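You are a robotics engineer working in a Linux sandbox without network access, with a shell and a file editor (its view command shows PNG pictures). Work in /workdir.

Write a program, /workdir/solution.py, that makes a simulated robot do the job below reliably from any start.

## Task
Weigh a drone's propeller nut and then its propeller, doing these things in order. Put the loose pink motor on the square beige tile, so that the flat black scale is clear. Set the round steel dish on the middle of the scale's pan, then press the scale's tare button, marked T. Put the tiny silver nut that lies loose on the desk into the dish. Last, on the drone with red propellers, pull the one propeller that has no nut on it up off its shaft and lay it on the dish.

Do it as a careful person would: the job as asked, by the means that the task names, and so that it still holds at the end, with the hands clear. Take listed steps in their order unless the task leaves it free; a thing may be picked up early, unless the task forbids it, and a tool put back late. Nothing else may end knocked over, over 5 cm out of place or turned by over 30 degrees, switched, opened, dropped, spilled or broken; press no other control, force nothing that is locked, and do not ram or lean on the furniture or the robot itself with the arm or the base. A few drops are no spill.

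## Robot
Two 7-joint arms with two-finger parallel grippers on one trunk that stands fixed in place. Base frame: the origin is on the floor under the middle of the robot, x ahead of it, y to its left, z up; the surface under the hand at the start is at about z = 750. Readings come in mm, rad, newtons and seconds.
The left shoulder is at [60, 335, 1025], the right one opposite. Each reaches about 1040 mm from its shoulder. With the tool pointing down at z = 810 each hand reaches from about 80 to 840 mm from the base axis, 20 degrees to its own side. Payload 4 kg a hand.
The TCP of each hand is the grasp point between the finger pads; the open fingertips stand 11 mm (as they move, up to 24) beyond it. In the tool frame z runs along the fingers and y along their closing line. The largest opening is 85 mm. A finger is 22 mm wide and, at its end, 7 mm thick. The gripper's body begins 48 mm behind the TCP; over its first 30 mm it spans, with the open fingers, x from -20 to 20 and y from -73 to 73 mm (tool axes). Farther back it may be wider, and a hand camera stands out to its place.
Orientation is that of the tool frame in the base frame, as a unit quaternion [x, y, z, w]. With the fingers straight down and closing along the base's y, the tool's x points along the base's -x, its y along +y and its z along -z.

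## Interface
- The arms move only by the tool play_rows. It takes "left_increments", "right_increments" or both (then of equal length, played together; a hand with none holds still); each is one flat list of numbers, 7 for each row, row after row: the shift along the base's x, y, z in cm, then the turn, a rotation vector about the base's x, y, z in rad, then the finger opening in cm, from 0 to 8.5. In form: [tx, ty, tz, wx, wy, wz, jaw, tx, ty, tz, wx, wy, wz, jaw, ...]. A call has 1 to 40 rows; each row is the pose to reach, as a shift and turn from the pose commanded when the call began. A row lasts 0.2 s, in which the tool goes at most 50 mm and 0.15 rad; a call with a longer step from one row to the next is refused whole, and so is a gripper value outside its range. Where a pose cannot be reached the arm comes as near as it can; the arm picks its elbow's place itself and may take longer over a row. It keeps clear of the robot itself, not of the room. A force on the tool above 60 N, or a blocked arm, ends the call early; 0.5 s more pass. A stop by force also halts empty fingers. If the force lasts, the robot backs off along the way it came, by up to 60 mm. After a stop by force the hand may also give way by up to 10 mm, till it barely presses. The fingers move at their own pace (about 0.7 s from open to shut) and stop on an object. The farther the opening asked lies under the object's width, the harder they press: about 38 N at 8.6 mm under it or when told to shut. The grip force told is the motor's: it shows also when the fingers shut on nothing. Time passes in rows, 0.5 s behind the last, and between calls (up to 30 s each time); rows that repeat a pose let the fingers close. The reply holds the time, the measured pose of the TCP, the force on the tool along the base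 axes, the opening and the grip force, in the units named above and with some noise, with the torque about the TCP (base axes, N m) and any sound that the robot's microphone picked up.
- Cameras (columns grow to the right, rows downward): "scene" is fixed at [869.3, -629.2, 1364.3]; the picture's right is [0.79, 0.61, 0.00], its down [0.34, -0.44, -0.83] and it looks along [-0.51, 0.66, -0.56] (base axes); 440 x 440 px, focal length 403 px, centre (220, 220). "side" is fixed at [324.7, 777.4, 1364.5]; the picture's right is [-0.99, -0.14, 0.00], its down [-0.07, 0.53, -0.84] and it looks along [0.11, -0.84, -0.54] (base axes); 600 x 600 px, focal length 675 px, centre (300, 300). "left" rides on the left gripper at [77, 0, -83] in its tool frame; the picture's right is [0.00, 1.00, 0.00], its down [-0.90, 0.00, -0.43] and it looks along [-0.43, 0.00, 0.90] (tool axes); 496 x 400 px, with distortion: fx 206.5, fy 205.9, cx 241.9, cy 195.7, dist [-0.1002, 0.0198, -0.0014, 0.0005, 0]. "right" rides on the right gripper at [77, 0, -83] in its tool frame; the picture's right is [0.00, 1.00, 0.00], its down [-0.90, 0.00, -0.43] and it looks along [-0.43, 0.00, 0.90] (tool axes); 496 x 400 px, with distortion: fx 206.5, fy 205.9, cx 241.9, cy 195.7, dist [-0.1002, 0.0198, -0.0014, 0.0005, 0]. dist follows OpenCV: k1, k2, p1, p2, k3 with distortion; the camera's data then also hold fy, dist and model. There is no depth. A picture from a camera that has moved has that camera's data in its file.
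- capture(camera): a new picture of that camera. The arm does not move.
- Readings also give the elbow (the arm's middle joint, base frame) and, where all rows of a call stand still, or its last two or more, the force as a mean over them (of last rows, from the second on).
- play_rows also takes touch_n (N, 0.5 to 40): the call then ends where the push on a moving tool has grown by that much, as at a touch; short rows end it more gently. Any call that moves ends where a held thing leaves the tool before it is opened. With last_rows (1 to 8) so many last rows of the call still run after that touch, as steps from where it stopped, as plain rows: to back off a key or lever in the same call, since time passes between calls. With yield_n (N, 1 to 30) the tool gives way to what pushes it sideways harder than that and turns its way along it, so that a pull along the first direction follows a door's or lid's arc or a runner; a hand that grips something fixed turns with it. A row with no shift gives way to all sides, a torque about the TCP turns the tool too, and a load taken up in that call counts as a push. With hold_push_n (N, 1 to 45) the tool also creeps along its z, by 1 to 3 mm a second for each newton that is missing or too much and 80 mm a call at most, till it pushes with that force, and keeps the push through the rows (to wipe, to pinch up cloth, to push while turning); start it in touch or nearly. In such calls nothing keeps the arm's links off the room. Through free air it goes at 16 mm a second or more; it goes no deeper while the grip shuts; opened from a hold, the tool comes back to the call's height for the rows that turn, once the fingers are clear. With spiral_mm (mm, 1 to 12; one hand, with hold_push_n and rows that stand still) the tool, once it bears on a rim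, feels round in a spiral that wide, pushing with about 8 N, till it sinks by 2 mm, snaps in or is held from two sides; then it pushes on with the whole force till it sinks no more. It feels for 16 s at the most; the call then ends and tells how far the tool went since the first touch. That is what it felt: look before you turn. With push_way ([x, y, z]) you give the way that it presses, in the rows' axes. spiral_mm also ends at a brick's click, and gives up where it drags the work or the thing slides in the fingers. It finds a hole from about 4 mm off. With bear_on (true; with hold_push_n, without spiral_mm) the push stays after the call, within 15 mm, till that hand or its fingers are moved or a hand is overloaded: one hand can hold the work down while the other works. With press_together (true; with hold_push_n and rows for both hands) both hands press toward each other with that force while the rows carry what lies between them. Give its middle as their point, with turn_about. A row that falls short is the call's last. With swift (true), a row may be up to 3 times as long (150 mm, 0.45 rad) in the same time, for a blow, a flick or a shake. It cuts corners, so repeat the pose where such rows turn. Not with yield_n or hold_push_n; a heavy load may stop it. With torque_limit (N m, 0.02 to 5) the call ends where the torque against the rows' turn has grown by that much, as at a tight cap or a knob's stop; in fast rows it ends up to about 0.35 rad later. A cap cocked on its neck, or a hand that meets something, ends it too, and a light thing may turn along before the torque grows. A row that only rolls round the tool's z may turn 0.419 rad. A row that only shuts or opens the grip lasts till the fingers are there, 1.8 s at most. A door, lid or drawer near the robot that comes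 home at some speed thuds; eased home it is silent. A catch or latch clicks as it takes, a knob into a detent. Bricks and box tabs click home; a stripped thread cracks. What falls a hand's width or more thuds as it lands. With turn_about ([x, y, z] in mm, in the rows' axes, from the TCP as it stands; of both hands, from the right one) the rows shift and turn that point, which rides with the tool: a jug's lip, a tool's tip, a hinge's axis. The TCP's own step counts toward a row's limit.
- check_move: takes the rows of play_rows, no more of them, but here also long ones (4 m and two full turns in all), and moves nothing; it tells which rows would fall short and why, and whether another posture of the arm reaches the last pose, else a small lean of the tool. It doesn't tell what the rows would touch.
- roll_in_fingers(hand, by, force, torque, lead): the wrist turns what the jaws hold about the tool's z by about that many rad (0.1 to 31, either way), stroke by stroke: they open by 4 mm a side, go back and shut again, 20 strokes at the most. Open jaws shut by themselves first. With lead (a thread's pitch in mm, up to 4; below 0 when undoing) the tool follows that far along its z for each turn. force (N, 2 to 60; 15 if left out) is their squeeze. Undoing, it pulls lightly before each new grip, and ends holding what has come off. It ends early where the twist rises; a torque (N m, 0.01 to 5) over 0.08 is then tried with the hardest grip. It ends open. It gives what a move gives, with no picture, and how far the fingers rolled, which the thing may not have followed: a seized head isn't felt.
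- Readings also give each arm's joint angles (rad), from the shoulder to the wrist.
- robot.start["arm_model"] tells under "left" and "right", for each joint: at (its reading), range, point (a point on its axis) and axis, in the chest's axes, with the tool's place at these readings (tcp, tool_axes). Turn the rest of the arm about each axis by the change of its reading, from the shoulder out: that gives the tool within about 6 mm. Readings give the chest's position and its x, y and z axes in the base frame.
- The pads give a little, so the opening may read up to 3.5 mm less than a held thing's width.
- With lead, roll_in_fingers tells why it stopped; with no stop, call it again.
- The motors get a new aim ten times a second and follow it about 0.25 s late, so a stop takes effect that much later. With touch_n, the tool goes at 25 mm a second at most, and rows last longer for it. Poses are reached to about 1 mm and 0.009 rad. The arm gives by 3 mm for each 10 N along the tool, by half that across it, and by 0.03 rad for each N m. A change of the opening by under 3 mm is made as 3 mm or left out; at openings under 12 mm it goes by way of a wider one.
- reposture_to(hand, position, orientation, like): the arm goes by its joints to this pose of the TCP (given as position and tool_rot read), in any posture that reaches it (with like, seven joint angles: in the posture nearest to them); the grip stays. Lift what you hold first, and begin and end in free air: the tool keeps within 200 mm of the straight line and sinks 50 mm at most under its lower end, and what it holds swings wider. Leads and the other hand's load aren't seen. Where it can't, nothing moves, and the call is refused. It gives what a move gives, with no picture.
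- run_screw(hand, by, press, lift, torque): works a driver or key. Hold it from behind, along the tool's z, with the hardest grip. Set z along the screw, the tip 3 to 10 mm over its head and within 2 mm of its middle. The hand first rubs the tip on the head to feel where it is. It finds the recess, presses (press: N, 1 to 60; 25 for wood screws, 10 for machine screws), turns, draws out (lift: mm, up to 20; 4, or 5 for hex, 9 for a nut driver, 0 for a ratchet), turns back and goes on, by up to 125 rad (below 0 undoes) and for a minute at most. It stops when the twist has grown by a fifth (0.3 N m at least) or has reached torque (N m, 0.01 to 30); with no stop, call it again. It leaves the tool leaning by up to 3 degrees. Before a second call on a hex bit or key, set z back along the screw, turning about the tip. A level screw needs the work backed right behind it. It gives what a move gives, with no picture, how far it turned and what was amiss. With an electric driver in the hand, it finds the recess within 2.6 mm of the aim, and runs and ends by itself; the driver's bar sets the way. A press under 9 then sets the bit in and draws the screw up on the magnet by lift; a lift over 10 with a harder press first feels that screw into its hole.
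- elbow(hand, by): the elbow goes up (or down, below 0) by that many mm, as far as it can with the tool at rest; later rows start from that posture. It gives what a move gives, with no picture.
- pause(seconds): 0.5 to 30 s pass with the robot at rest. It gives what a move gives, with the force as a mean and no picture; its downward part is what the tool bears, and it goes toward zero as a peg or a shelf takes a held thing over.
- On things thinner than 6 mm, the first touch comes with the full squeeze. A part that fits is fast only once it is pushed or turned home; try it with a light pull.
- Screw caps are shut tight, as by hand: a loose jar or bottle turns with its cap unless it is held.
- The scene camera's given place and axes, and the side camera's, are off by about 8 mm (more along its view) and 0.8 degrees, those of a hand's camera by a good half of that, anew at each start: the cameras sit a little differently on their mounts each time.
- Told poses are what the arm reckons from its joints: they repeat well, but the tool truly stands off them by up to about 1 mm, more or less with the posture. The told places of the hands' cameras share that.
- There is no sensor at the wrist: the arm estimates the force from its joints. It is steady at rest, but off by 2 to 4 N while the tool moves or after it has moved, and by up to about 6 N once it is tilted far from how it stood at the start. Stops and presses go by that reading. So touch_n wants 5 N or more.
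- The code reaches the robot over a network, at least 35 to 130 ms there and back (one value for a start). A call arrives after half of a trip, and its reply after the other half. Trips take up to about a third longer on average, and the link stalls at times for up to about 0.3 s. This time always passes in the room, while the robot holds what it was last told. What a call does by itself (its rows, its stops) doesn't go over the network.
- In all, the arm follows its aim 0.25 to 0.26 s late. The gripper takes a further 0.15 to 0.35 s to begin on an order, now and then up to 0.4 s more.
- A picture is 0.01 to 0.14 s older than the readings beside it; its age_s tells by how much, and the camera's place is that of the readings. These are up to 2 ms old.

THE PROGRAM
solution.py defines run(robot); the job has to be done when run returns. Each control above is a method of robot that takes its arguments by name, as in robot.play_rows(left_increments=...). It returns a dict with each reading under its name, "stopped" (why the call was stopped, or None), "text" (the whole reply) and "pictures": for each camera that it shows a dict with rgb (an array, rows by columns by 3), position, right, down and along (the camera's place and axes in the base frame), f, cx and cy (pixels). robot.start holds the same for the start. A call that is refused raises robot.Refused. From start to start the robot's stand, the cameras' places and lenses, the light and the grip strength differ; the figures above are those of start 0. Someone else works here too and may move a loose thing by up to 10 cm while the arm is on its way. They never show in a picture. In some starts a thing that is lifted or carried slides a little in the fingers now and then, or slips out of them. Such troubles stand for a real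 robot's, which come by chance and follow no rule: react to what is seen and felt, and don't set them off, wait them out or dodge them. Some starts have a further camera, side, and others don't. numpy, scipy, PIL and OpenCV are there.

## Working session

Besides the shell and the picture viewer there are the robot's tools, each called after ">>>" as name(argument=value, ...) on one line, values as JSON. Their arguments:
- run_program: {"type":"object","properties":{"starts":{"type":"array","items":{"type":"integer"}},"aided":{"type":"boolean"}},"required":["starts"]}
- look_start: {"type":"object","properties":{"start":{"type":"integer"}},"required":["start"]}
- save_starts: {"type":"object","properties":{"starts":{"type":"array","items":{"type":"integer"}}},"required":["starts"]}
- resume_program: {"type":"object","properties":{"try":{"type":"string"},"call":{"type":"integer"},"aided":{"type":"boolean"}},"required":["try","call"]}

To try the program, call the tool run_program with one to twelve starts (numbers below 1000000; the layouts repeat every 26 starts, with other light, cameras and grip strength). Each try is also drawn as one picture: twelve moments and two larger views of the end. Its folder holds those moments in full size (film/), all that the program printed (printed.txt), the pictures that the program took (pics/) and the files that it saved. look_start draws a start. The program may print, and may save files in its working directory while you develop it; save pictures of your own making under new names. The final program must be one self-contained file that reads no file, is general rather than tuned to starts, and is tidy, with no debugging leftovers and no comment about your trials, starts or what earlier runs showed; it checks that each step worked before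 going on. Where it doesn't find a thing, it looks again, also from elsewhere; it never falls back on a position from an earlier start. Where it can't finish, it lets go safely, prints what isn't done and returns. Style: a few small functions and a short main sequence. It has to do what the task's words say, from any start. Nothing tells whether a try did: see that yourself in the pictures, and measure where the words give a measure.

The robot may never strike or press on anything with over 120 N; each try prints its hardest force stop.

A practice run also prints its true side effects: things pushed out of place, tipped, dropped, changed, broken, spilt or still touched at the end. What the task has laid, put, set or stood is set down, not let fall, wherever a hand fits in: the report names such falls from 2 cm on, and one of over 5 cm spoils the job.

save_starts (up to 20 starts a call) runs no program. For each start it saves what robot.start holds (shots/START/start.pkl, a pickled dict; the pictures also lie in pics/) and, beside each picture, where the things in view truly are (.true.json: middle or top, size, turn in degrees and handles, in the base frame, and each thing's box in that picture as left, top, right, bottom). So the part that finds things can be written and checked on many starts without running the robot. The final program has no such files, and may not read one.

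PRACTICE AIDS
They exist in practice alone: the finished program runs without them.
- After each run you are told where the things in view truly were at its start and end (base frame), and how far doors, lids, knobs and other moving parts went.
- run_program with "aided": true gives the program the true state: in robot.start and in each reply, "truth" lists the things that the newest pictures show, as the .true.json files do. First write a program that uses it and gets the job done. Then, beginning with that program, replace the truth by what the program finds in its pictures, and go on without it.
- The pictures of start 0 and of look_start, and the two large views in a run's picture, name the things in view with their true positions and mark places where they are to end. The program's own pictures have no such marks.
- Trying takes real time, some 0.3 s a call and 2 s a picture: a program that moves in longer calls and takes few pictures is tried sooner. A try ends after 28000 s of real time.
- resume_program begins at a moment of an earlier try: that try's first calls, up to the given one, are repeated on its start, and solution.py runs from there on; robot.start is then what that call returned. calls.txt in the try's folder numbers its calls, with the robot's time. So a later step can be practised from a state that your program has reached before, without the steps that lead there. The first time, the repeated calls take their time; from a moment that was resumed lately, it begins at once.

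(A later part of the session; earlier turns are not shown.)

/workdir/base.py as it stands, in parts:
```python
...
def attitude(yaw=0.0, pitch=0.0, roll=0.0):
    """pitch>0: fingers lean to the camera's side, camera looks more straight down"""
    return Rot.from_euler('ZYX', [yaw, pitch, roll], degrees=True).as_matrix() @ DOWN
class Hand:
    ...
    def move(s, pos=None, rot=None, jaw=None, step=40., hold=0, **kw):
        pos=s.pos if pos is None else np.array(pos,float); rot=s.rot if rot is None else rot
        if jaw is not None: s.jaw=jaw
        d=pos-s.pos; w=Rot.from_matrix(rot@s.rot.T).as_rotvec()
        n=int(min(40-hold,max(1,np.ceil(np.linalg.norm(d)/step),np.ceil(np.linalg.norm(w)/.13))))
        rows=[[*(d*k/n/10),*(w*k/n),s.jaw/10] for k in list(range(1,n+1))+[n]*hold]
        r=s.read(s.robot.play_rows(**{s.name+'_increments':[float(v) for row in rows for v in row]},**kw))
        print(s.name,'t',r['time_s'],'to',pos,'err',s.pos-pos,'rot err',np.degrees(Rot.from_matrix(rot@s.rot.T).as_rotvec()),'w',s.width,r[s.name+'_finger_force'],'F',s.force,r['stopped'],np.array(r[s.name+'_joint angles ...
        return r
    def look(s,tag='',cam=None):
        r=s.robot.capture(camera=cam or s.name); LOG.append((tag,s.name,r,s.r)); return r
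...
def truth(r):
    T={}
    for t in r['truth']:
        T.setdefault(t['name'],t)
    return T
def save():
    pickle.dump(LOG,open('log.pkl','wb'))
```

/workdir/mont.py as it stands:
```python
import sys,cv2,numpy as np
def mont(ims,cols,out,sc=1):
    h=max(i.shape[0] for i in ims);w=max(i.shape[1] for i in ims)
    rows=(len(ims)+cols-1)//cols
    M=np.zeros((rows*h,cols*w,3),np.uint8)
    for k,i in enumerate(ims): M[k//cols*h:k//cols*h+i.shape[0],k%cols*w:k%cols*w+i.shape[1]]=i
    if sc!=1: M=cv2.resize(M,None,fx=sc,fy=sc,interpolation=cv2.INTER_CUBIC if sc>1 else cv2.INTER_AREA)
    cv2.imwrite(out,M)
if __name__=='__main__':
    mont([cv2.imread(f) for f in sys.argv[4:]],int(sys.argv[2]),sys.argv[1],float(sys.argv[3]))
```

View /workdir/v/a.png

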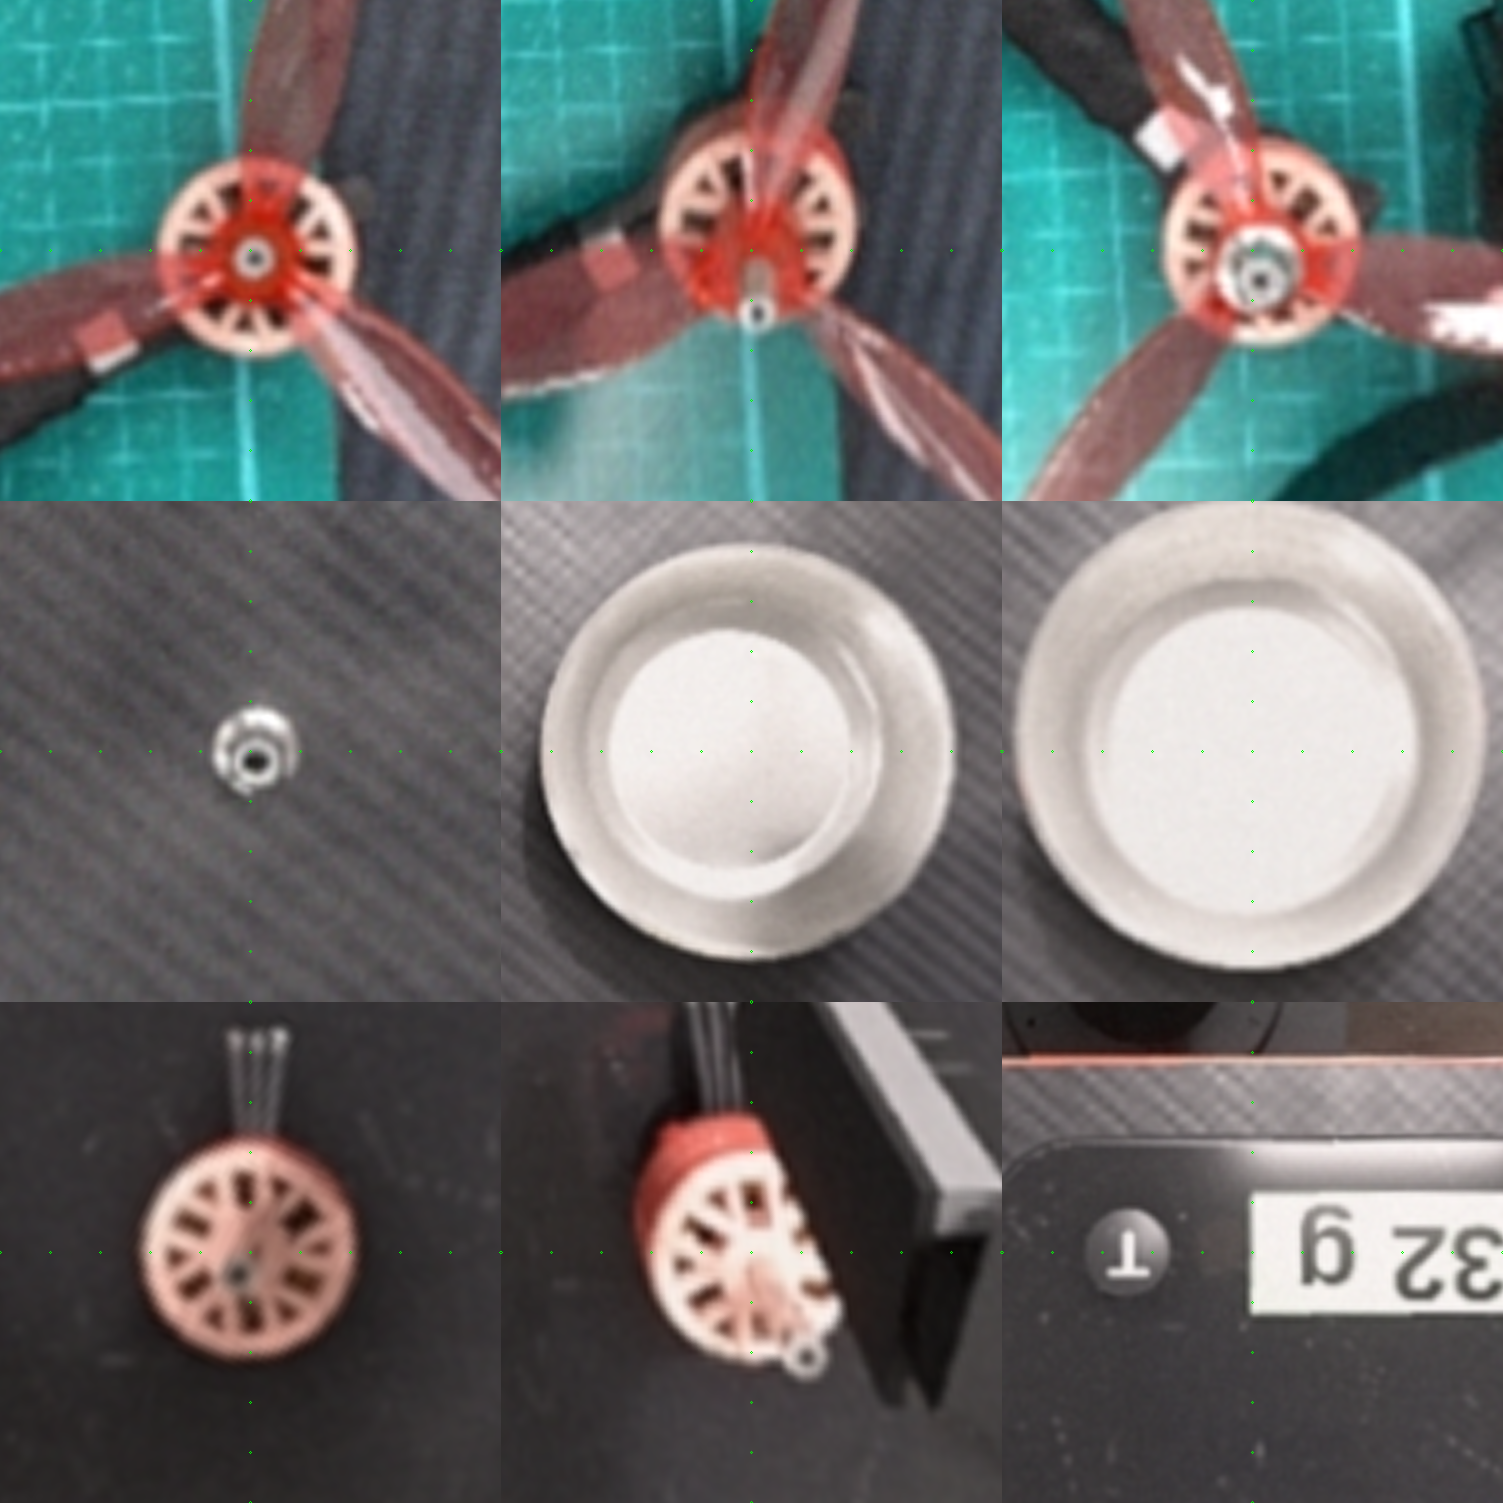

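```bash
cd /workdir; cat >> base.py <<'E'
UP=np.array([0,0,1.])
def tip(w): return 10.2+57.15*(np.sqrt(1-((w/2-5)/57.15)**2)-.755)
def at(p,R,w): return np.array(p,float)-R[:,2]*tip(w)
def show(r,*names):
    for t in r['truth']:
        if t['name'] in names: print('    TRUE',{k:v for k,v in t.items() if k in('name','centre','yaw','tilt','foot_top_z','now')})
E
sed -i "s/,np.array(r\[s.name+'_joint angles'\]),list(r\['pictures'\]))/,[l for l in r['text'].split('\\\\n') if not l.startswith(('left_','right_','chest','time_s'))])/; s/'rot err',np.degrees(Rot.from_matrix(rot@s.rot.T).as_rotvec()),//" base.py
cat base.py > solution.py; cat >> solution.py <<'E'
def run(robot):
    T=truth(robot.start)
    L,R=Hand(robot,'left'),Hand(robot,'right')
    pan=np.array(T['kitchen scale pan']['top']);tile=np.array(T['ceramic charging tile']['top']);dish=np.array(T['parts dish']['centre'])-12*UP
    btn=np.array(T['kitchen scale tare button']['handles'][0]);nut=np.array(T['propeller nut']['centre']);nut[2]=750
    hub=np.array(T['red drone nose starboard motor']['centre']);hub[2]=782
    try:
        R.move([400,-380,1080])
        A=attitude(160,28)
        L.move(at(pan+120*UP,A,28),A,jaw=55)
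        L.move(at(pan+50*UP,A,28),A);L.look('motor')
        L.move(at(pan+9*UP,A,28),A,step=15)
        L.move(jaw=20,hold=2);show(L.look('motor held'),'spare 2306 motor')
        L.move(at(pan+45*UP,A,28),A,step=15);show(L.look('motor held'),'spare 2306 motor')
        L.move(at(tile+[-150,0,57],A,28),A)
        L.move(at(tile+57*UP,A,28),A);show(L.look('motor held'),'spare 2306 motor');L.look('side','side')
        L.move(at(tile+15*UP,A,28),A,step=15)
        L.move(at(tile+5*UP,A,28),A,step=1.5,touch_n=5)
        L.move(jaw=45,hold=2);show(L.look('motor put'),'spare 2306 motor');L.look('side','side')
        L.move(L.pos-A[:,2]*100,step=25);show(L.look('motor put'),'spare 2306 motor')
        A=attitude(0,0,-22); print(A)
        out=np.array([0,1,0.]); g=out*36.5+UP*12
        L.move(at(dish+g+150*UP,A,2),A,jaw=28)
        L.move(at(dish+g,A,2)-A[:,2]*45,A);L.look('dish')
        L.move(at(dish+g,A,2),A,step=12);show(L.look('dish'),'parts dish')
        L.move(jaw=0,hold=2);show(L.look('dish held'),'parts dish')
        L.move(L.pos+35*UP,step=15);show(L.look('dish held'),'parts dish');L.look('side','side')
        L.move(at(pan+g+15*UP,A,2),A);show(L.look('dish held'),'parts dish')
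        L.move(at(pan+g-4*UP,A,2),A,step=1.5,touch_n=5)
        L.move(jaw=25,hold=2);show(L.look('dish put'),'parts dish')
        L.move(L.pos-A[:,2]*60,step=20)
        A=attitude(0)
        L.move(at(btn+60*UP,A,0),A,jaw=0);show(L.look('tare'),'parts dish')
        L.move(at(btn+6*UP,A,0),A)
        L.move(at(btn-6*UP,A,0),A,step=1,touch_n=7);show(L.look('tare'),'kitchen scale tare button')
        L.move(at(btn+60*UP,A,0),A);L.look('tare')
        L.move([400,380,1000]);L.look('side','side')
        R.move(at(nut+150*UP,A,8),A,jaw=30)
        R.move(at(nut+30*UP,A,8),A);R.look('nut')
        R.move(at(nut+6*UP,A,8),A)
        R.move(at(nut-4*UP,A,8),A,step=1,touch_n=5)
        R.move(R.pos+2*UP)
        R.move(jaw=3,hold=2);show(R.look('nut held'),'propeller nut')
        R.move(at(nut+55*UP,A,8),A,step=20);show(R.look('nut held'),'propeller nut')
        R.move(at(pan+37*UP,A,8),A);R.look('nut held')
        R.move(at(pan+8*UP,A,8),A)
        R.move(at(pan-4*UP,A,8),A,step=1,touch_n=5)
        R.move(R.pos+1.5*UP)
        R.move(jaw=20,hold=2);show(R.look('nut put'),'propeller nut')
        R.move(R.pos+80*UP);show(R.look('nut put'),'propeller nut','parts dish');R.look('side','side')
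        A=attitude(-12);u=np.array([np.cos(np.radians(168)),np.sin(np.radians(168)),0])
        R.move(at(hub+60*UP,A,12),A,jaw=30)
        for off in (40,30,22,17,14,12,10,8):
            R.move(at(hub+20*UP+u*off,A,12),A,jaw=26)
            R.move(at(hub+1.5*UP+u*off,A,12),A,step=4,touch_n=6)
            print('offset',off)
            R.move(jaw=6,hold=2);show(R.look('prop'),'red nose starboard propeller','red drone nose starboard motor')
            R.move(jaw=26,hold=2)
    finally:
        save()
E
```

```text
(no output)
```

>>> run_program(starts=[1], aided=true)

```text
start 1: the program ran to its end; ended at 122 s after 106 calls; force stops 0; side effects: none; picture: runs/005_start1/film.png
truly, at the start (base frame, mm): spare 2306 motor middle [440.0, 50.0, 774.0], turned -90.0 degrees; ceramic charging tile top [800.0, -10.0, 756.0], turned -90.0 degrees; parts dish middle [430.0, 240.0, 762.0], turned -90.0 degrees; kitchen scale pan top [448.0, 50.0, 768.0], turned -90.0 degrees; kitchen scale tare button middle [344.0, -5.0, 769.0], slid to -0.0 (shut 0.0, open 2.0); propeller nut middle [460.0, -100.0, 754.0], turned -90.0 degrees; nut dish top [430.0, 240.0, 757.0], turned -90.0 degrees; red drone nose starboard motor middle [415.0, -241.0, 776.0], turned to 0.0 degrees (shut 0.0, open 360.0); red drone nose strap tab middle [476.0, -303.0, 796.0], turned to -0.0 degrees (shut 0.0, open 70.0); propeller nut middle [547.0, -263.0, 794.0], turned -90.0 degrees; red tail starboard propeller middle [544.0, -251.0, 786.0], turned -90.0 degrees; red nose starboard propeller middle [408.0, -250.0, 786.0], turned -90.0 degrees; red drone nose battery strap middle [472.0, -328.0, 790.0], slid to -0.0 (shut -3.0, open 3.0); red drone power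 socket middle [565.0, -351.0, 807.0], turned to 8.0 degrees (shut -15.0, open 45.0); red drone tail starboard motor middle [547.0, -263.0, 776.0], turned to -0.3 degrees (shut 0.0, open 360.0); tied strap bundle middle [531.0, -203.0, 770.0], turned -88.0 degrees
truly, at the end (base frame, mm): spare 2306 motor middle [791.0, -10.0, 762.0], turned -90.0 degrees; ceramic charging tile top [800.0, -10.0, 756.0], turned -90.0 degrees; parts dish middle [449.0, 52.0, 780.0], turned -91.0 degrees; kitchen scale pan top [448.0, 50.0, 768.0], turned -90.0 degrees; kitchen scale tare button middle [344.0, -5.0, 769.0], slid to -0.0 (shut 0.0, open 2.0); propeller nut middle [448.0, 51.0, 779.0], turned -90.0 degrees; nut dish top [449.0, 52.0, 775.0], turned -91.0 degrees; red drone nose starboard motor middle [423.0, -242.0, 776.0], turned to -1.0 degrees (shut 0.0, open 360.0); red nose starboard propeller middle [415.0, -251.0, 786.0], turned -93.0 degrees; red drone nose strap tab middle [481.0, -307.0, 796.0], turned to -0.0 degrees (shut 0.0, open 70.0); red drone nose battery strap middle [475.0, -332.0, 790.0], slid to -0.0 (shut -3.0, open 3.0); red-propeller drone middle [469.0, -345.0, 777.0], turned -103.0 degrees; tied strap bundle middle [531.0, -203.0, 770.0], turned -88.0 degrees; propeller nut middle [554.0, -271.0, 793.0], turned -91.0 degrees; red tail starboard propeller middle [551.0, -259.0, 786.0], turned -91.0 degrees; red drone tail starboard motor middle [554.0, -271.0, 776.0], turned to 1.7 degrees (shut 0.0, open 360.0)
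truly, parts that move: kitchen scale tare button slides from 0 (shut) to 2 (open) mm: -0 at the start, -0 to 1.5 on the way, -0 at the end; red drone nose starboard motor turns from 0 (shut) to 360 (open) degrees: 0 at the start, -1 to 7.3 on the way, -1 at the end; red drone nose strap tab turns from 0 (shut) to 70 (open) degrees: -0 at the start, -0 to -0 on the way, -0 at the end; red drone nose battery strap slides from -3 (shut) to 3 (open) mm: -0 at the start, -0 to -0 on the way, -0 at the end; red drone power socket turns from -15 (shut) to 45 (open) degrees: 8 at the start, 8 to 8 on the way, 8 at the end; red drone tail starboard motor turns from 0 (shut) to 360 (open) degrees: -0.3 at the start, -0.3 to 2 on the way, 1.7 at the end; red drone tail strap tab turns from 0 (shut) to 70 (open) degrees: -0 at the start, -0 to -0 on the way, -0 at the end; red drone nose port motor turns from 0 (shut) to 360 (open) degrees: 0.3 at the start, 0.3 to 0.3 on the way, 0.3 at the end
 0.1 F [-0.5  0.6  2.8] None ["right joints allow a turn about the tool's z of: [6.283, -1.571]"]
offset 12
right t 108.7 to [ 403.8 -238.8  807.4] err [-0.3 -0.2 -0.3] w 9.0 17.5 F [-1.8 -0.2  3.1] None ["right joints allow a turn about the tool's z of: [6.283, -1.571]"]
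    TRUE {'name': 'red drone nose starboard motor', 'centre': [419.0, -242.0, 775.0], 'now': 1.2}
    TRUE {'name': 'red nose starboard propeller', 'centre': [411.0, -251.0, 788.0], 'yaw': -91.0, 'tilt': 8, 'foot_top_z': [776.0, 800.0]}
right t 110.5 to [ 403.5 -239.   807.1] err [0.1 0.  0. ] w 25.9 0.0 F [-1.1 -0.3  3. ] None ["right joints allow a turn about the tool's z of: [6.283, -1.571]"]
right t 111.3 to [ 405.22 -238.92  826.19] err [-0.72 -0.08 -0.09] w 25.9 0.0 F [-0.3 -1.6 -1.9] None ["right joints allow a turn about the tool's z of: [6.283, -1.571]"]
right t 112.8 to [ 405.22 -238.92  807.69] err [0.88 0.32 0.51] w 25.9 0.0 F [ 1.5 -1.9  1.6] None ["right joints allow a turn about the tool's z of: [6.283, -1.571]"]
offset 10
right t 114.4 to [ 406.1 -238.6  808.2] err [-0.3 -0.2 -0.2] w 6.4 15.1 F [0.8 0.2 2.4] None ["right joints allow a turn about the tool's z of: [6.283, -1.571]"]
    TRUE {'name': 'red drone nose starboard motor', 'centre': [422.0, -242.0, 775.0], 'now': 0.9}
    TRUE {'name': 'red nose starboard propeller', 'centre': [414.0, -250.0, 787.0], 'yaw': -94.0, 'tilt': 7, 'foot_top_z': [773.0, 800.0]}
right t 116.2 to [ 405.8 -238.8  808. ] err [0.1 0.1 0.1] w 25.9 0.0 F [ 0.9 -0.7  1.3] None ["right joints allow a turn about the tool's z of: [6.283, -1.571]"]
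right t 116.9 to [ 407.17 -239.34  826.19] err [ 0.13 -0.16 -0.29] w 25.9 0.0 F [-0.3  0.6 -1.4] None ["right joints allow a turn about the tool's z of: [6.283, -1.571]"]
right t 118.5 to [ 407.17 -239.34  807.69] err [ 0.03  0.24 -0.09] w 25.9 0.1 F [-0.1 -1.3  0.9] None ["right joints allow a turn about the tool's z of: [6.283, -1.571]"]
offset 8
right t 120.0 to [ 407.2 -239.1  807.6] err [-0.3  0.1  0.3] w 8.0 4.2 F [-1.5 -0.3  0. ] None ["right joints allow a turn about the tool's z of: [6.283, -1.571]"]
    TRUE {'name': 'red drone nose starboard motor', 'centre': [422.0, -242.0, 776.0], 'now': -0.9}
    TRUE {'name': 'red nose starboard propeller', 'centre': [415.0, -251.0, 787.0], 'yaw': -93.0, 'tilt': 7, 'foot_top_z': [775.0, 799.0]}
right t 121.6 to [ 406.9 -239.   807.9] err [-0.1  0.   0.1] w 26.2 0.0 F [-1.7 -1.  -0.1] None ["right joints allow a turn about the tool's z of: [6.283, -1.571]"]
```

```bash
cd /workdir; sed -i "s/'chest','time_s'))/'chest','time_s','left joints','right joints'))/" base.py; sed -E 's/\["(left|right) joints allow[^"]*"\]//; s/err \[[^]]*\]//' runs/005_start1/printed.txt | tr -s ' ' | grep -v "w 2[56]\.[0-9] 0" | cut -c1-170 | head -88; cat > sheet.py <<'E'
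import pickle,sys,cv2
from mont import mont
L=pickle.load(open(sys.argv[1]+'/log.pkl','rb'))
if len(sys.argv)==2: print([(i,l[0]) for i,l in enumerate(L)]); sys.exit()
ims=[cv2.resize(list(L[int(i)][2]['pictures'].values())[0]['rgb'][...,::-1],(496,400)) for i in sys.argv[4:]]
mont(ims,int(sys.argv[2]),'v/a.png',float(sys.argv[3]))
E
python3 sheet.py runs/005_start1
```

```text
right t 1.7 to [ 400. -380. 1080.] w 85.1 0.0 F [-1.2 0.4 -0.9] None 
left t 6.7 to [437.64 53.77 908.74] w 55.0 0.1 F [0. 0.1 0.8] None 
left t 7.6 to [437.64 53.77 838.74] w 55.0 0.1 F [-1.2 1. 2. ] None 
left t 8.8 to [437.64 53.77 797.74] w 55.0 0.0 F [ 1.4 -0.4 2.9] None 
left t 11.0 to [437.7 53.2 797.2] w 28.8 25.6 F [ 1.6 -0.3 1.7] None 
 TRUE {'name': 'spare 2306 motor', 'centre': [439.0, 50.0, 774.0], 'yaw': -90.0, 'tilt': 0, 'foot_top_z': [768.0, 780.0]}
left t 12.2 to [437.64 53.77 833.74] w 28.8 25.9 F [-0.1 -1.6 -1.6] None 
 TRUE {'name': 'spare 2306 motor', 'centre': [439.0, 51.0, 809.0], 'yaw': -90.0, 'tilt': 0, 'foot_top_z': [803.0, 815.0]}
left t 14.2 to [639.64 -6.23 833.74] w 28.8 25.0 F [-2.5 -0.1 -0.2] None 
left t 16.3 to [789.64 -6.23 833.74] w 28.8 25.6 F [-0.4 0.3 -0.4] None 
 TRUE {'name': 'spare 2306 motor', 'centre': [791.0, -11.0, 811.0], 'yaw': -90.0, 'tilt': 0, 'foot_top_z': [805.0, 817.0]}
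left t 18.3 to [789.64 -6.23 791.74] w 28.8 25.8 F [ 1.6 -0.8 1.9] None 
left t 20.5 to [789.64 -6.23 781.74] w 28.8 25.6 F [-0.3 0.2 3.1] stopped in row 7 (left hand): the force on the tool changed by as much as was asked; the commanded pose 
left t 22.2 to [789.6 -5.8 786. ] w 45.1 0.0 F [0.1 0.2 1.4] None 
 TRUE {'name': 'spare 2306 motor', 'centre': [791.0, -10.0, 762.0], 'yaw': -90.0, 'tilt': 0, 'foot_top_z': [756.0, 768.0]}
left t 24.0 to [745.48 10.26 874.19] w 45.1 0.1 F [-0.2 -0.1 0.4] None 
 TRUE {'name': 'spare 2306 motor', 'centre': [791.0, -10.0, 762.0], 'yaw': -90.0, 'tilt': 0, 'foot_top_z': [756.0, 768.0]}
[[-1. 0. 0. ]
 [ 0. 0.93 -0.37]
 [ 0. -0.37 -0.93]]
left t 28.8 to [430. 285.51 934.31] w 28.2 0.0 F [-0.8 -0.5 1.2] None 
left t 30.2 to [430. 302.37 826.03] w 28.2 0.0 F [-1.1 -0.2 1.1] None 
left t 31.6 to [430. 285.51 784.31] w 28.2 0.0 F [-1.5 -0.7 0.3] None 
 TRUE {'name': 'parts dish', 'centre': [430.0, 240.0, 762.0], 'yaw': -90.0, 'tilt': 0, 'foot_top_z': [750.0, 774.0]}
left t 33.2 to [429.2 285.1 784.5] w 6.7 25.7 F [-1.5 -1.5 2.3] None 
 TRUE {'name': 'parts dish', 'centre': [429.0, 242.0, 762.0], 'yaw': -91.0, 'tilt': 0, 'foot_top_z': [750.0, 774.0]}
left t 34.4 to [429.3 284.9 820.6] w 6.4 26.0 F [-1.6 0.6 -1.4] None 
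 TRUE {'name': 'parts dish', 'centre': [429.0, 243.0, 795.0], 'yaw': -91.0, 'tilt': 3, 'foot_top_z': [780.0, 809.0]}
left t 36.0 to [448. 95.51 817.31] w 6.4 25.0 F [-1.2 0.7 -0.4] None 
 TRUE {'name': 'parts dish', 'centre': [449.0, 52.0, 792.0], 'yaw': -91.0, 'tilt': 4, 'foot_top_z': [777.0, 806.0]}
left t 38.7 to [448. 95.51 798.31] w 6.4 25.2 F [-1.7 0.1 1.7] stopped in row 11 (left hand): the force on the tool changed by as much as was asked; the commanded pose no
 TRUE {'name': 'parts dish', 'centre': [448.0, 52.0, 780.0], 'yaw': -91.0, 'tilt': 0, 'foot_top_z': [768.0, 792.0]}
left t 43.0 to [344. -5. 854.98] w 0.0 21.1 F [ 0.9 -0.9 0.9] None 
 TRUE {'name': 'parts dish', 'centre': [448.0, 52.0, 780.0], 'yaw': -91.0, 'tilt': 0, 'foot_top_z': [768.0, 792.0]}
left t 44.2 to [344. -5. 800.98] w 0.0 21.6 F [0.8 0. 2.4] None 
left t 47.3 to [344. -5. 788.98] w 0.0 16.2 F [-0.1 0.7 4.9] stopped in row 12 (left hand): the force on the tool changed by as much as was asked; the commanded pose now 
 TRUE {'name': 'kitchen scale tare button', 'centre': [344.0, -5.0, 768.0], 'now': 1.5}
left t 48.3 to [344. -5. 854.98] w 0.0 20.8 F [-0.4 1.2 0.1] None 
left t 51.2 to [ 400. 380. 1000.] w 0.0 21.2 F [-1.1 -1.6 1.3] None 
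right t 53.8 to [ 460. -100. 924.19] w 30.1 0.0 F [-0.8 -0.6 -0.6] None 
right t 55.0 to [ 460. -100. 804.19] w 30.1 0.0 F [-0.3 0.8 0.9] None 
right t 55.8 to [ 460. -100. 780.19] w 30.1 0.1 F [ 0.9 0.5 -1.4] None 
right t 58.1 to [ 460. -100. 770.19] w 30.1 0.1 F [-0.5 -0.9 0.6] stopped in row 9 (right hand): the force on the tool changed by as much as was asked; the commanded pose
right t 58.8 to [460.2 -99.5 775.4] w 30.1 0.1 F [ 0.3 -0.7 -0.8] None 
right t 61.0 to [460.4 -99.9 775.5] w 8.3 20.0 F [ 0.3 -0.7 -0.8] None 
 TRUE {'name': 'propeller nut', 'centre': [460.0, -100.0, 754.0], 'yaw': -90.0, 'tilt': 0, 'foot_top_z': [750.0, 757.0]}
 TRUE {'name': 'propeller nut', 'centre': [547.0, -263.0, 794.0], 'yaw': -90.0, 'tilt': 0, 'foot_top_z': [790.0, 797.0]}
right t 62.2 to [ 460. -100. 829.19] w 8.3 19.8 F [-1.9 -0.9 -3.9] None 
 TRUE {'name': 'propeller nut', 'centre': [460.0, -100.0, 807.0], 'yaw': -90.0, 'tilt': 0, 'foot_top_z': [803.0, 811.0]}
 TRUE {'name': 'propeller nut', 'centre': [547.0, -263.0, 794.0], 'yaw': -90.0, 'tilt': 0, 'foot_top_z': [790.0, 797.0]}
right t 64.4 to [448. 50. 829.19] w 8.3 20.1 F [-1.7 -0.1 -0.5] None 
right t 66.0 to [448. 50. 800.19] w 8.3 19.7 F [0.7 0. 0.4] None 
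right t 67.5 to [448. 50. 788.19] w 8.3 20.0 F [-0.3 0.4 0.3] stopped in row 5 (right hand): the force on the tool changed by as much as was asked; the commanded pose now
right t 68.2 to [447.9 51.1 801.8] w 8.3 20.3 F [-0.1 0.4 -1.6] None 
right t 69.8 to [447.8 51.1 801.3] w 19.8 0.0 F [-0.1 0.4 -1.7] None 
 TRUE {'name': 'propeller nut', 'centre': [448.0, 51.0, 779.0], 'yaw': -90.0, 'tilt': 0, 'foot_top_z': [775.0, 782.0]}
right t 70.9 to [447.8 51.1 881.3] w 19.8 0.0 F [-0.7 -1.5 -0.4] None 
 TRUE {'name': 'parts dish', 'centre': [449.0, 52.0, 780.0], 'yaw': -91.0, 'tilt': 0, 'foot_top_z': [768.0, 792.0]}
 TRUE {'name': 'propeller nut', 'centre': [448.0, 51.0, 779.0], 'yaw': -90.0, 'tilt': 0, 'foot_top_z': [775.0, 782.0]}
right t 73.9 to [ 415. -241. 866.19] w 30.1 0.1 F [-0.2 -0.1 -0.1] None 
offset 40
right t 79.2 to [ 375.7 -232.4 807.1] w 8.3 17.2 F [-1.9 -0.7 0.2] None ["right joints allow a turn about the tool's z of: [6.283, -1.745]", 'heard: pop']
 TRUE {'name': 'red drone nose starboard motor', 'centre': [416.0, -237.0, 775.0], 'now': 7.3}
 TRUE {'name': 'red nose starboard propeller', 'centre': [409.0, -247.0, 787.0], 'yaw': -85.0, 'tilt': 8, 'foot_top_z': [776.0, 799.0]}
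offset 30
right t 85.7 to [ 385.9 -235.4 806.7] w 9.0 13.7 F [-0.8 0.2 -1.1] None 
 TRUE {'name': 'red drone nose starboard motor', 'centre': [416.0, -238.0, 775.0], 'now': 5.9}
 TRUE {'name': 'red nose starboard propeller', 'centre': [409.0, -247.0, 787.0], 'yaw': -85.0, 'tilt': 8, 'foot_top_z': [775.0, 800.0]}
offset 22
right t 91.3 to [ 394.1 -235.6 807.6] w 9.3 16.6 F [0.1 0.9 1.8] None 
 TRUE {'name': 'red drone nose starboard motor', 'centre': [416.0, -239.0, 775.0], 'now': 4.9}
 TRUE {'name': 'red nose starboard propeller', 'centre': [409.0, -248.0, 788.0], 'yaw': -88.0, 'tilt': 8, 'foot_top_z': [776.0, 800.0]}
offset 17
right t 97.5 to [ 397.9 -237.9 808.1] w 8.3 17.1 F [-2.6 2.3 -0.4] None 
 TRUE {'name': 'red drone nose starboard motor', 'centre': [417.0, -240.0, 775.0], 'now': 3.7}
 TRUE {'name': 'red nose starboard propeller', 'centre': [410.0, -249.0, 788.0], 'yaw': -88.0, 'tilt': 8, 'foot_top_z': [776.0, 801.0]}
offset 14
right t 103.1 to [ 401.8 -238. 807.7] w 9.0 15.5 F [-1.3 -3.1 -0.4] None 
 TRUE {'name': 'red drone nose starboard motor', 'centre': [418.0, -241.0, 775.0], 'now': 3.4}
 TRUE {'name': 'red nose starboard propeller', 'centre': [411.0, -250.0, 788.0], 'yaw': -89.0, 'tilt': 8, 'foot_top_z': [776.0, 800.0]}
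offset 12
right t 108.7 to [ 403.8 -238.8 807.4] w 9.0 17.5 F [-1.8 -0.2 3.1] None 
 TRUE {'name': 'red drone nose starboard motor', 'centre': [419.0, -242.0, 775.0], 'now': 1.2}
 TRUE {'name': 'red nose starboard propeller', 'centre': [411.0, -251.0, 788.0], 'yaw': -91.0, 'tilt': 8, 'foot_top_z': [776.0, 800.0]}
offset 10
right t 114.4 to [ 406.1 -238.6 808.2] w 6.4 15.1 F [0.8 0.2 2.4] None 
 TRUE {'name': 'red drone nose starboard motor', 'centre': [422.0, -242.0, 775.0], 'now': 0.9}
 TRUE {'name': 'red nose starboard propeller', 'centre': [414.0, -250.0, 787.0], 'yaw': -94.0, 'tilt': 7, 'foot_top_z': [773.0, 800.0]}
[(0, 'motor'), (1, 'motor held'), (2, 'motor held'), (3, 'motor held'), (4, 'side'), (5, 'motor put'), (6, 'side'), (7, 'motor put'), (8, 'dish'), (9, 'dish'), (10, 'dish held'), (11, 'dish held'), (12, 'side'), (13, 'dish held'), (14, 'dish put'), (15, 'tare'), (16, 'tare'), (17, 'tare'), (18, 'side'), (19, 'nut'), (20, 'nut held'), (21, 'nut held'), (22, 'nut held'), (23, 'nut put'), (24, 'nut put'), (25, 'side'), (26, 'prop'), (27, 'prop'), (28, 'prop'), (29, 'prop'), (30, 'prop'), (31, 'prop'), (32, 'prop'), (33, 'prop')]
```

```bash
cd /workdir; python3 sheet.py runs/005_start1 3 1 2 5 6 12 15 17 21 24 30; grep -m1 "stopped in" runs/005_start1/printed.txt
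```

```text
left t 20.5 to [789.64  -6.23 781.74] err [-0.04  0.43  4.26] w 28.8 25.6 F [-0.3  0.2  3.1] stopped in row 7 (left hand): the force on the tool changed by as much as was asked; the commanded pose now lies on the row's line, as far along as the tool got ["left joints allow a turn about the tool's z of: [3.665, -3.491]", "stopped in row 7 (left hand): the force on the tool changed by as much as was asked; the commanded pose now lies on the row's line, as far along as the tool got"]
```

View /workdir/v/a.png

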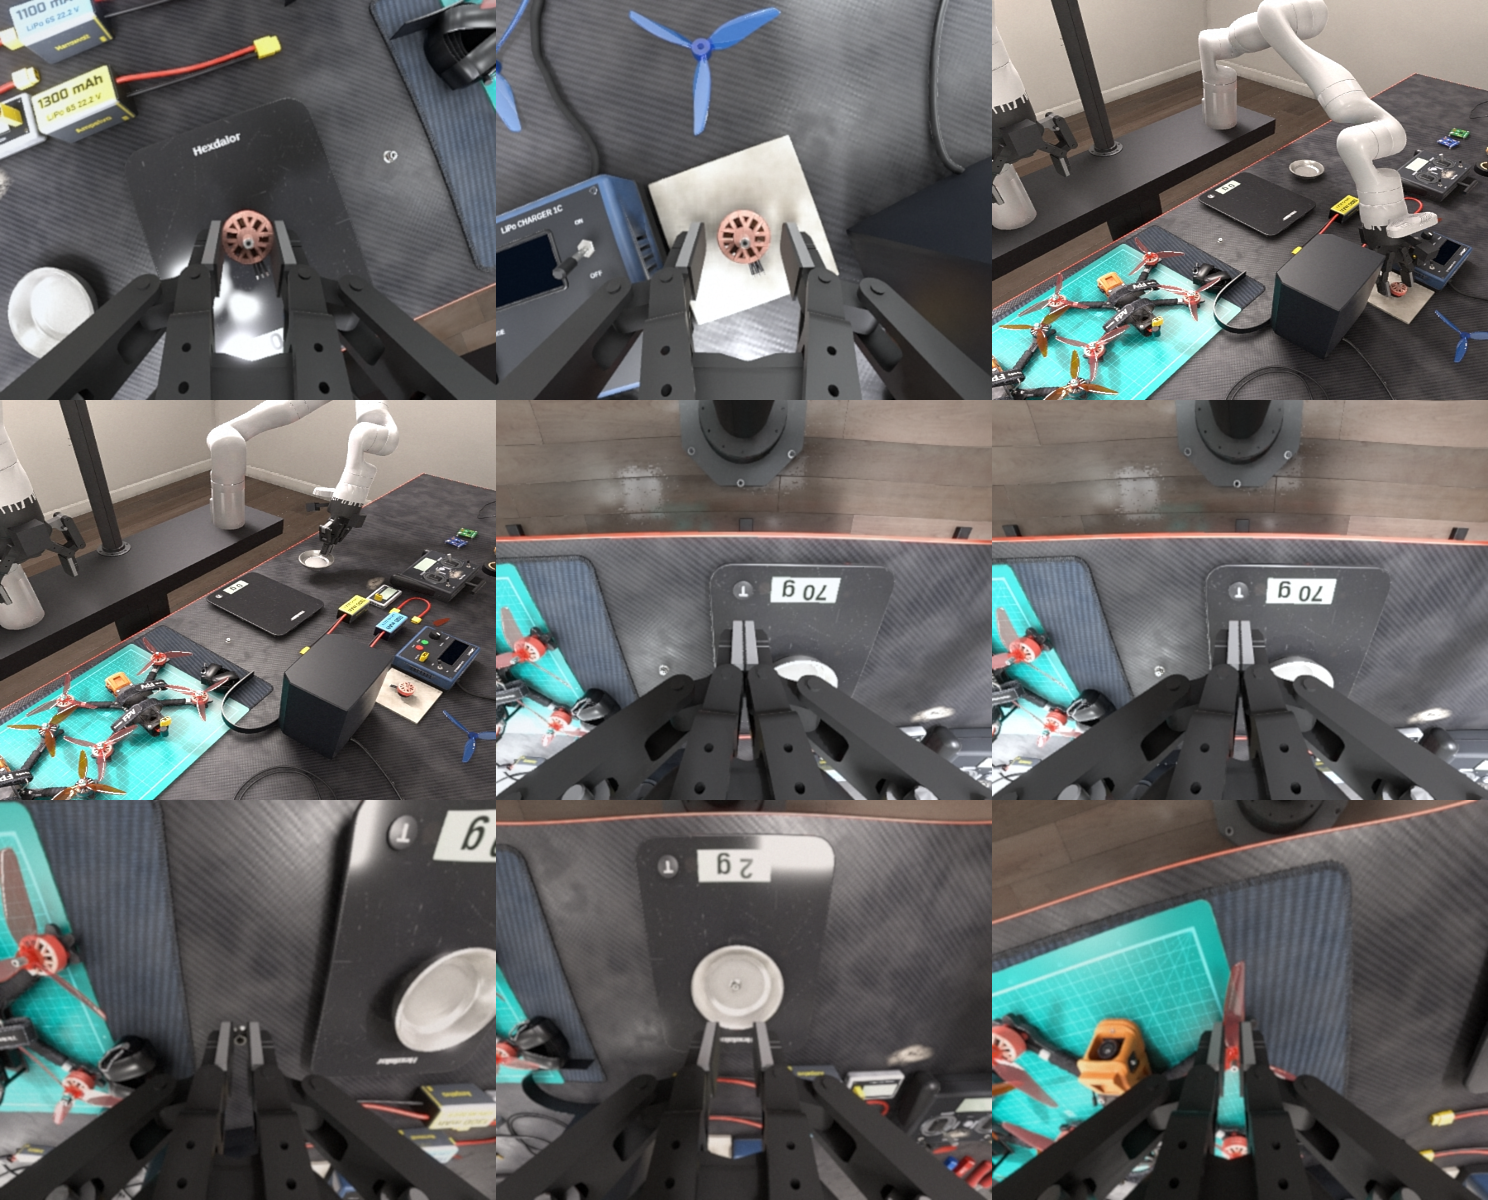

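```bash
cd /workdir; grep -n "73.9\|70.9" runs/005_start1/calls.txt; cat >> base.py <<'E'
def settle(H,p,A,**kw):
    H.move(p,A,**kw)
    for _ in range(3):
        if np.linalg.norm(H.pos-p)<.45: break
        H.move(p,A)
import builtins
OUT=open('out.txt','w')
def print(*a): builtins.print(*a,file=OUT,flush=True)
E
cat > exp.py <<'E'
def state(R,tag):
    r=R.look(tag);T=truth(r);p=T.get('red nose starboard propeller',{});m=T['red drone nose starboard motor']
    builtins.print(tag,'w',R.width,R.r['right_finger_force'],'F',R.force,'prop',[p.get(k) for k in('centre','yaw','tilt','foot_top_z')],'motor',m['centre'],R.r['stopped'],[l for l in R.r['text'].split('\n') if 'heard' in l])
def run(robot):
    R=Hand(robot,'right');hub=np.array([415,-241,782.])
    try:
        a=ANG;u=np.array([np.cos(np.radians(a)),np.sin(np.radians(a)),0])
        A=attitude(*ATT)
        g=at(hub+Z*UP+u*OFF,A,W)
        R.move(g-A[:,2]*25,A,jaw=OPEN)
        settle(R,g-A[:,2]*10,A)
        R.move(g,A,step=3,touch_n=6);state(R,'down')
        for j in SHUT:
            R.move(jaw=j,hold=2);state(R,'shut')
        for dz in (5,15,30):
            R.move(R.pos+dz*UP,step=dz/5);state(R,'up')
        robot.pause(seconds=10);state(R,'wait')
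        R.look('side','side')
    finally:
        save()
E
cat base.py exp.py > solution.py; echo "ANG=168;ATT=(-12,0,0);Z=1.5;OFF=10;W=12;OPEN=24;SHUT=(14,10,6)" >> solution.py
```

```text
63:63 70.9 s play_rows
66:66 73.9 s play_rows
```

>>> resume_program(try="runs/005_start1", call=66, aided=true)

```text
start 1: the program ran to its end; ended at 101 s after 22 calls; force stops 0; side effects: red drone prop1 is still touched; picture: runs/006_start1/film.png
truly, at the start (base frame, mm): spare 2306 motor middle [440.0, 50.0, 774.0], turned -90.0 degrees; ceramic charging tile top [800.0, -10.0, 756.0], turned -90.0 degrees; parts dish middle [430.0, 240.0, 762.0], turned -90.0 degrees; kitchen scale pan top [448.0, 50.0, 768.0], turned -90.0 degrees; kitchen scale tare button middle [344.0, -5.0, 769.0], slid to -0.0 (shut 0.0, open 2.0); propeller nut middle [460.0, -100.0, 754.0], turned -90.0 degrees; nut dish top [430.0, 240.0, 757.0], turned -90.0 degrees; red drone nose starboard motor middle [415.0, -241.0, 776.0], turned to 0.0 degrees (shut 0.0, open 360.0); red drone nose strap tab middle [476.0, -303.0, 796.0], turned to -0.0 degrees (shut 0.0, open 70.0); propeller nut middle [547.0, -263.0, 794.0], turned -90.0 degrees; red tail starboard propeller middle [544.0, -251.0, 786.0], turned -90.0 degrees; red nose starboard propeller middle [408.0, -250.0, 786.0], turned -90.0 degrees; red drone nose battery strap middle [472.0, -328.0, 790.0], slid to -0.0 (shut -3.0, open 3.0); red drone power socket middle [565.0, -351.0, 807.0], turned to 8.0 degrees (shut -15.0, open 45.0); red drone tail starboard motor middle [547.0, -263.0, 776.0], turned to -0.3 degrees (shut 0.0, open 360.0); tied strap bundle middle [531.0, -203.0, 770.0], turned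 -88.0 degrees
truly, at the end (base frame, mm): spare 2306 motor middle [791.0, -10.0, 762.0], turned -90.0 degrees; ceramic charging tile top [800.0, -10.0, 756.0], turned -90.0 degrees; parts dish middle [449.0, 52.0, 780.0], turned -91.0 degrees; kitchen scale pan top [448.0, 50.0, 768.0], turned -90.0 degrees; kitchen scale tare button middle [344.0, -5.0, 769.0], slid to -0.0 (shut 0.0, open 2.0); propeller nut middle [448.0, 51.0, 779.0], turned -90.0 degrees; nut dish top [449.0, 52.0, 775.0], turned -91.0 degrees; red drone nose starboard motor middle [415.0, -241.0, 776.0], turned to 1.3 degrees (shut 0.0, open 360.0); red nose starboard propeller middle [407.0, -250.0, 835.0], turned -90.0 degrees; red drone nose strap tab middle [476.0, -303.0, 796.0], turned to -0.0 degrees (shut 0.0, open 70.0); red drone nose battery strap middle [472.0, -328.0, 790.0], slid to -0.0 (shut -3.0, open 3.0); red-propeller drone middle [466.0, -341.0, 777.0], turned -99.0 degrees; propeller nut middle [547.0, -263.0, 794.0], turned -90.0 degrees; tied strap bundle middle [530.0, -203.0, 770.0], turned -88.0 degrees; red tail starboard propeller middle [544.0, -250.0, 786.0], turned -90.0 degrees; red drone tail starboard motor middle [547.0, -263.0, 776.0], turned to -0.3 degrees (shut 0.0, open 360.0)
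truly, parts that move: kitchen scale tare button slides from 0 (shut) to 2 (open) mm: -0 at the start, -0 to 1.5 on the way, -0 at the end; red drone nose starboard motor turns from 0 (shut) to 360 (open) degrees: 0 at the start, -0.1 to 1.3 on the way, 1.3 at the end; red drone nose strap tab turns from 0 (shut) to 70 (open) degrees: -0 at the start, -0 to -0 on the way, -0 at the end; red drone nose battery strap slides from -3 (shut) to 3 (open) mm: -0 at the start, -0 to -0 on the way, -0 at the end; red drone power socket turns from -15 (shut) to 45 (open) degrees: 8 at the start, 8 to 8 on the way, 8 at the end; red drone tail starboard motor turns from 0 (shut) to 360 (open) degrees: -0.3 at the start, -0.3 to -0.3 on the way, -0.3 at the end; red drone tail strap tab turns from 0 (shut) to 70 (open) degrees: -0 at the start, -0 to -0 on the way, -0 at the end; red drone nose port motor turns from 0 (shut) to 360 (open) degrees: 0.3 at the start, 0.3 to 0.3 on the way, 0.3 at the end
down w 24.0 0.0 F [ 0.7  0.6 -0.1] prop [[408.0, -250.0, 786.0], -90.0, 0, [782.0, 790.0]] motor [415.0, -241.0, 776.0] None []
shut w 14.1 0.1 F [-0.1  0.2 -1.3] prop [[408.0, -250.0, 786.0], -90.0, 1, [781.0, 791.0]] motor [415.0, -241.0, 776.0] None []
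shut w 13.4 11.4 F [-0.1  0.2 -1.3] prop [[408.0, -250.0, 786.0], -90.0, 2, [780.0, 792.0]] motor [415.0, -241.0, 776.0] None []
shut w 13.4 25.8 F [ 0.   0.2 -1.3] prop [[408.0, -250.0, 786.0], -90.0, 2, [780.0, 792.0]] motor [415.0, -241.0, 776.0] None []
up w 13.4 26.1 F [ 0.   1.3 -1.5] prop [[408.0, -250.0, 790.0], -90.0, 2, [784.0, 796.0]] motor [415.0, -241.0, 776.0] None ['heard: pop']
up w 13.4 25.9 F [-0.7 -0.1 -0.9] prop [[407.0, -250.0, 804.0], -90.0, 2, [798.0, 810.0]] motor [415.0, -241.0, 776.0] None []
up w 13.4 26.0 F [-1.1  0.3 -2.5] prop [[408.0, -250.0, 835.0], -90.0, 2, [829.0, 841.0]] motor [415.0, -241.0, 776.0] None []
wait w 13.4 26.0 F [-1.1  0.3 -2.5] prop [[407.0, -250.0, 835.0], -90.0, 2, [829.0, 841.0]] motor [415.0, -241.0, 776.0] None []
```

```bash
cd /workdir; cat > exp2.py <<'E'
def run(robot):
    R=Hand(robot,'right')
    try:
      for OFF,Z,da in ((11,1.5,0),(12,1.5,0),(9,1.5,0),(8,1.5,0),(7,1.5,0),(9,3.5,0),(9,5,0),(9,1.5,8),(9,1.5,-8),(5,1.5,0),(6,4,-12),(6,4,12),(9,0,0)):
        T=truth(R.look('x'));hub=np.array(T['red drone nose starboard motor']['centre']);hub[2]=782
        a=168+T['red nose starboard propeller']['yaw']+90+da;u=np.array([np.cos(np.radians(a)),np.sin(np.radians(a)),0])
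        A=attitude(a-180)
        g=at(hub+Z*UP+u*OFF,A,12)
        R.move(g-A[:,2]*20,A,jaw=36)
        settle(R,g-A[:,2]*10,A)
        R.move(g,A,step=3,touch_n=6)
        if not R.r['stopped']: settle(R,g,A)
        e=(R.pos-g)@A
        R.move(jaw=6,hold=2);state(R,f'{OFF} {Z} {da} {e} {hub}')
        R.move(jaw=36,hold=2)
        R.move(g-A[:,2]*20,A)
    finally:
        save()
E
cat base.py exp.py exp2.py > solution.py
```

```text
(no output)
```

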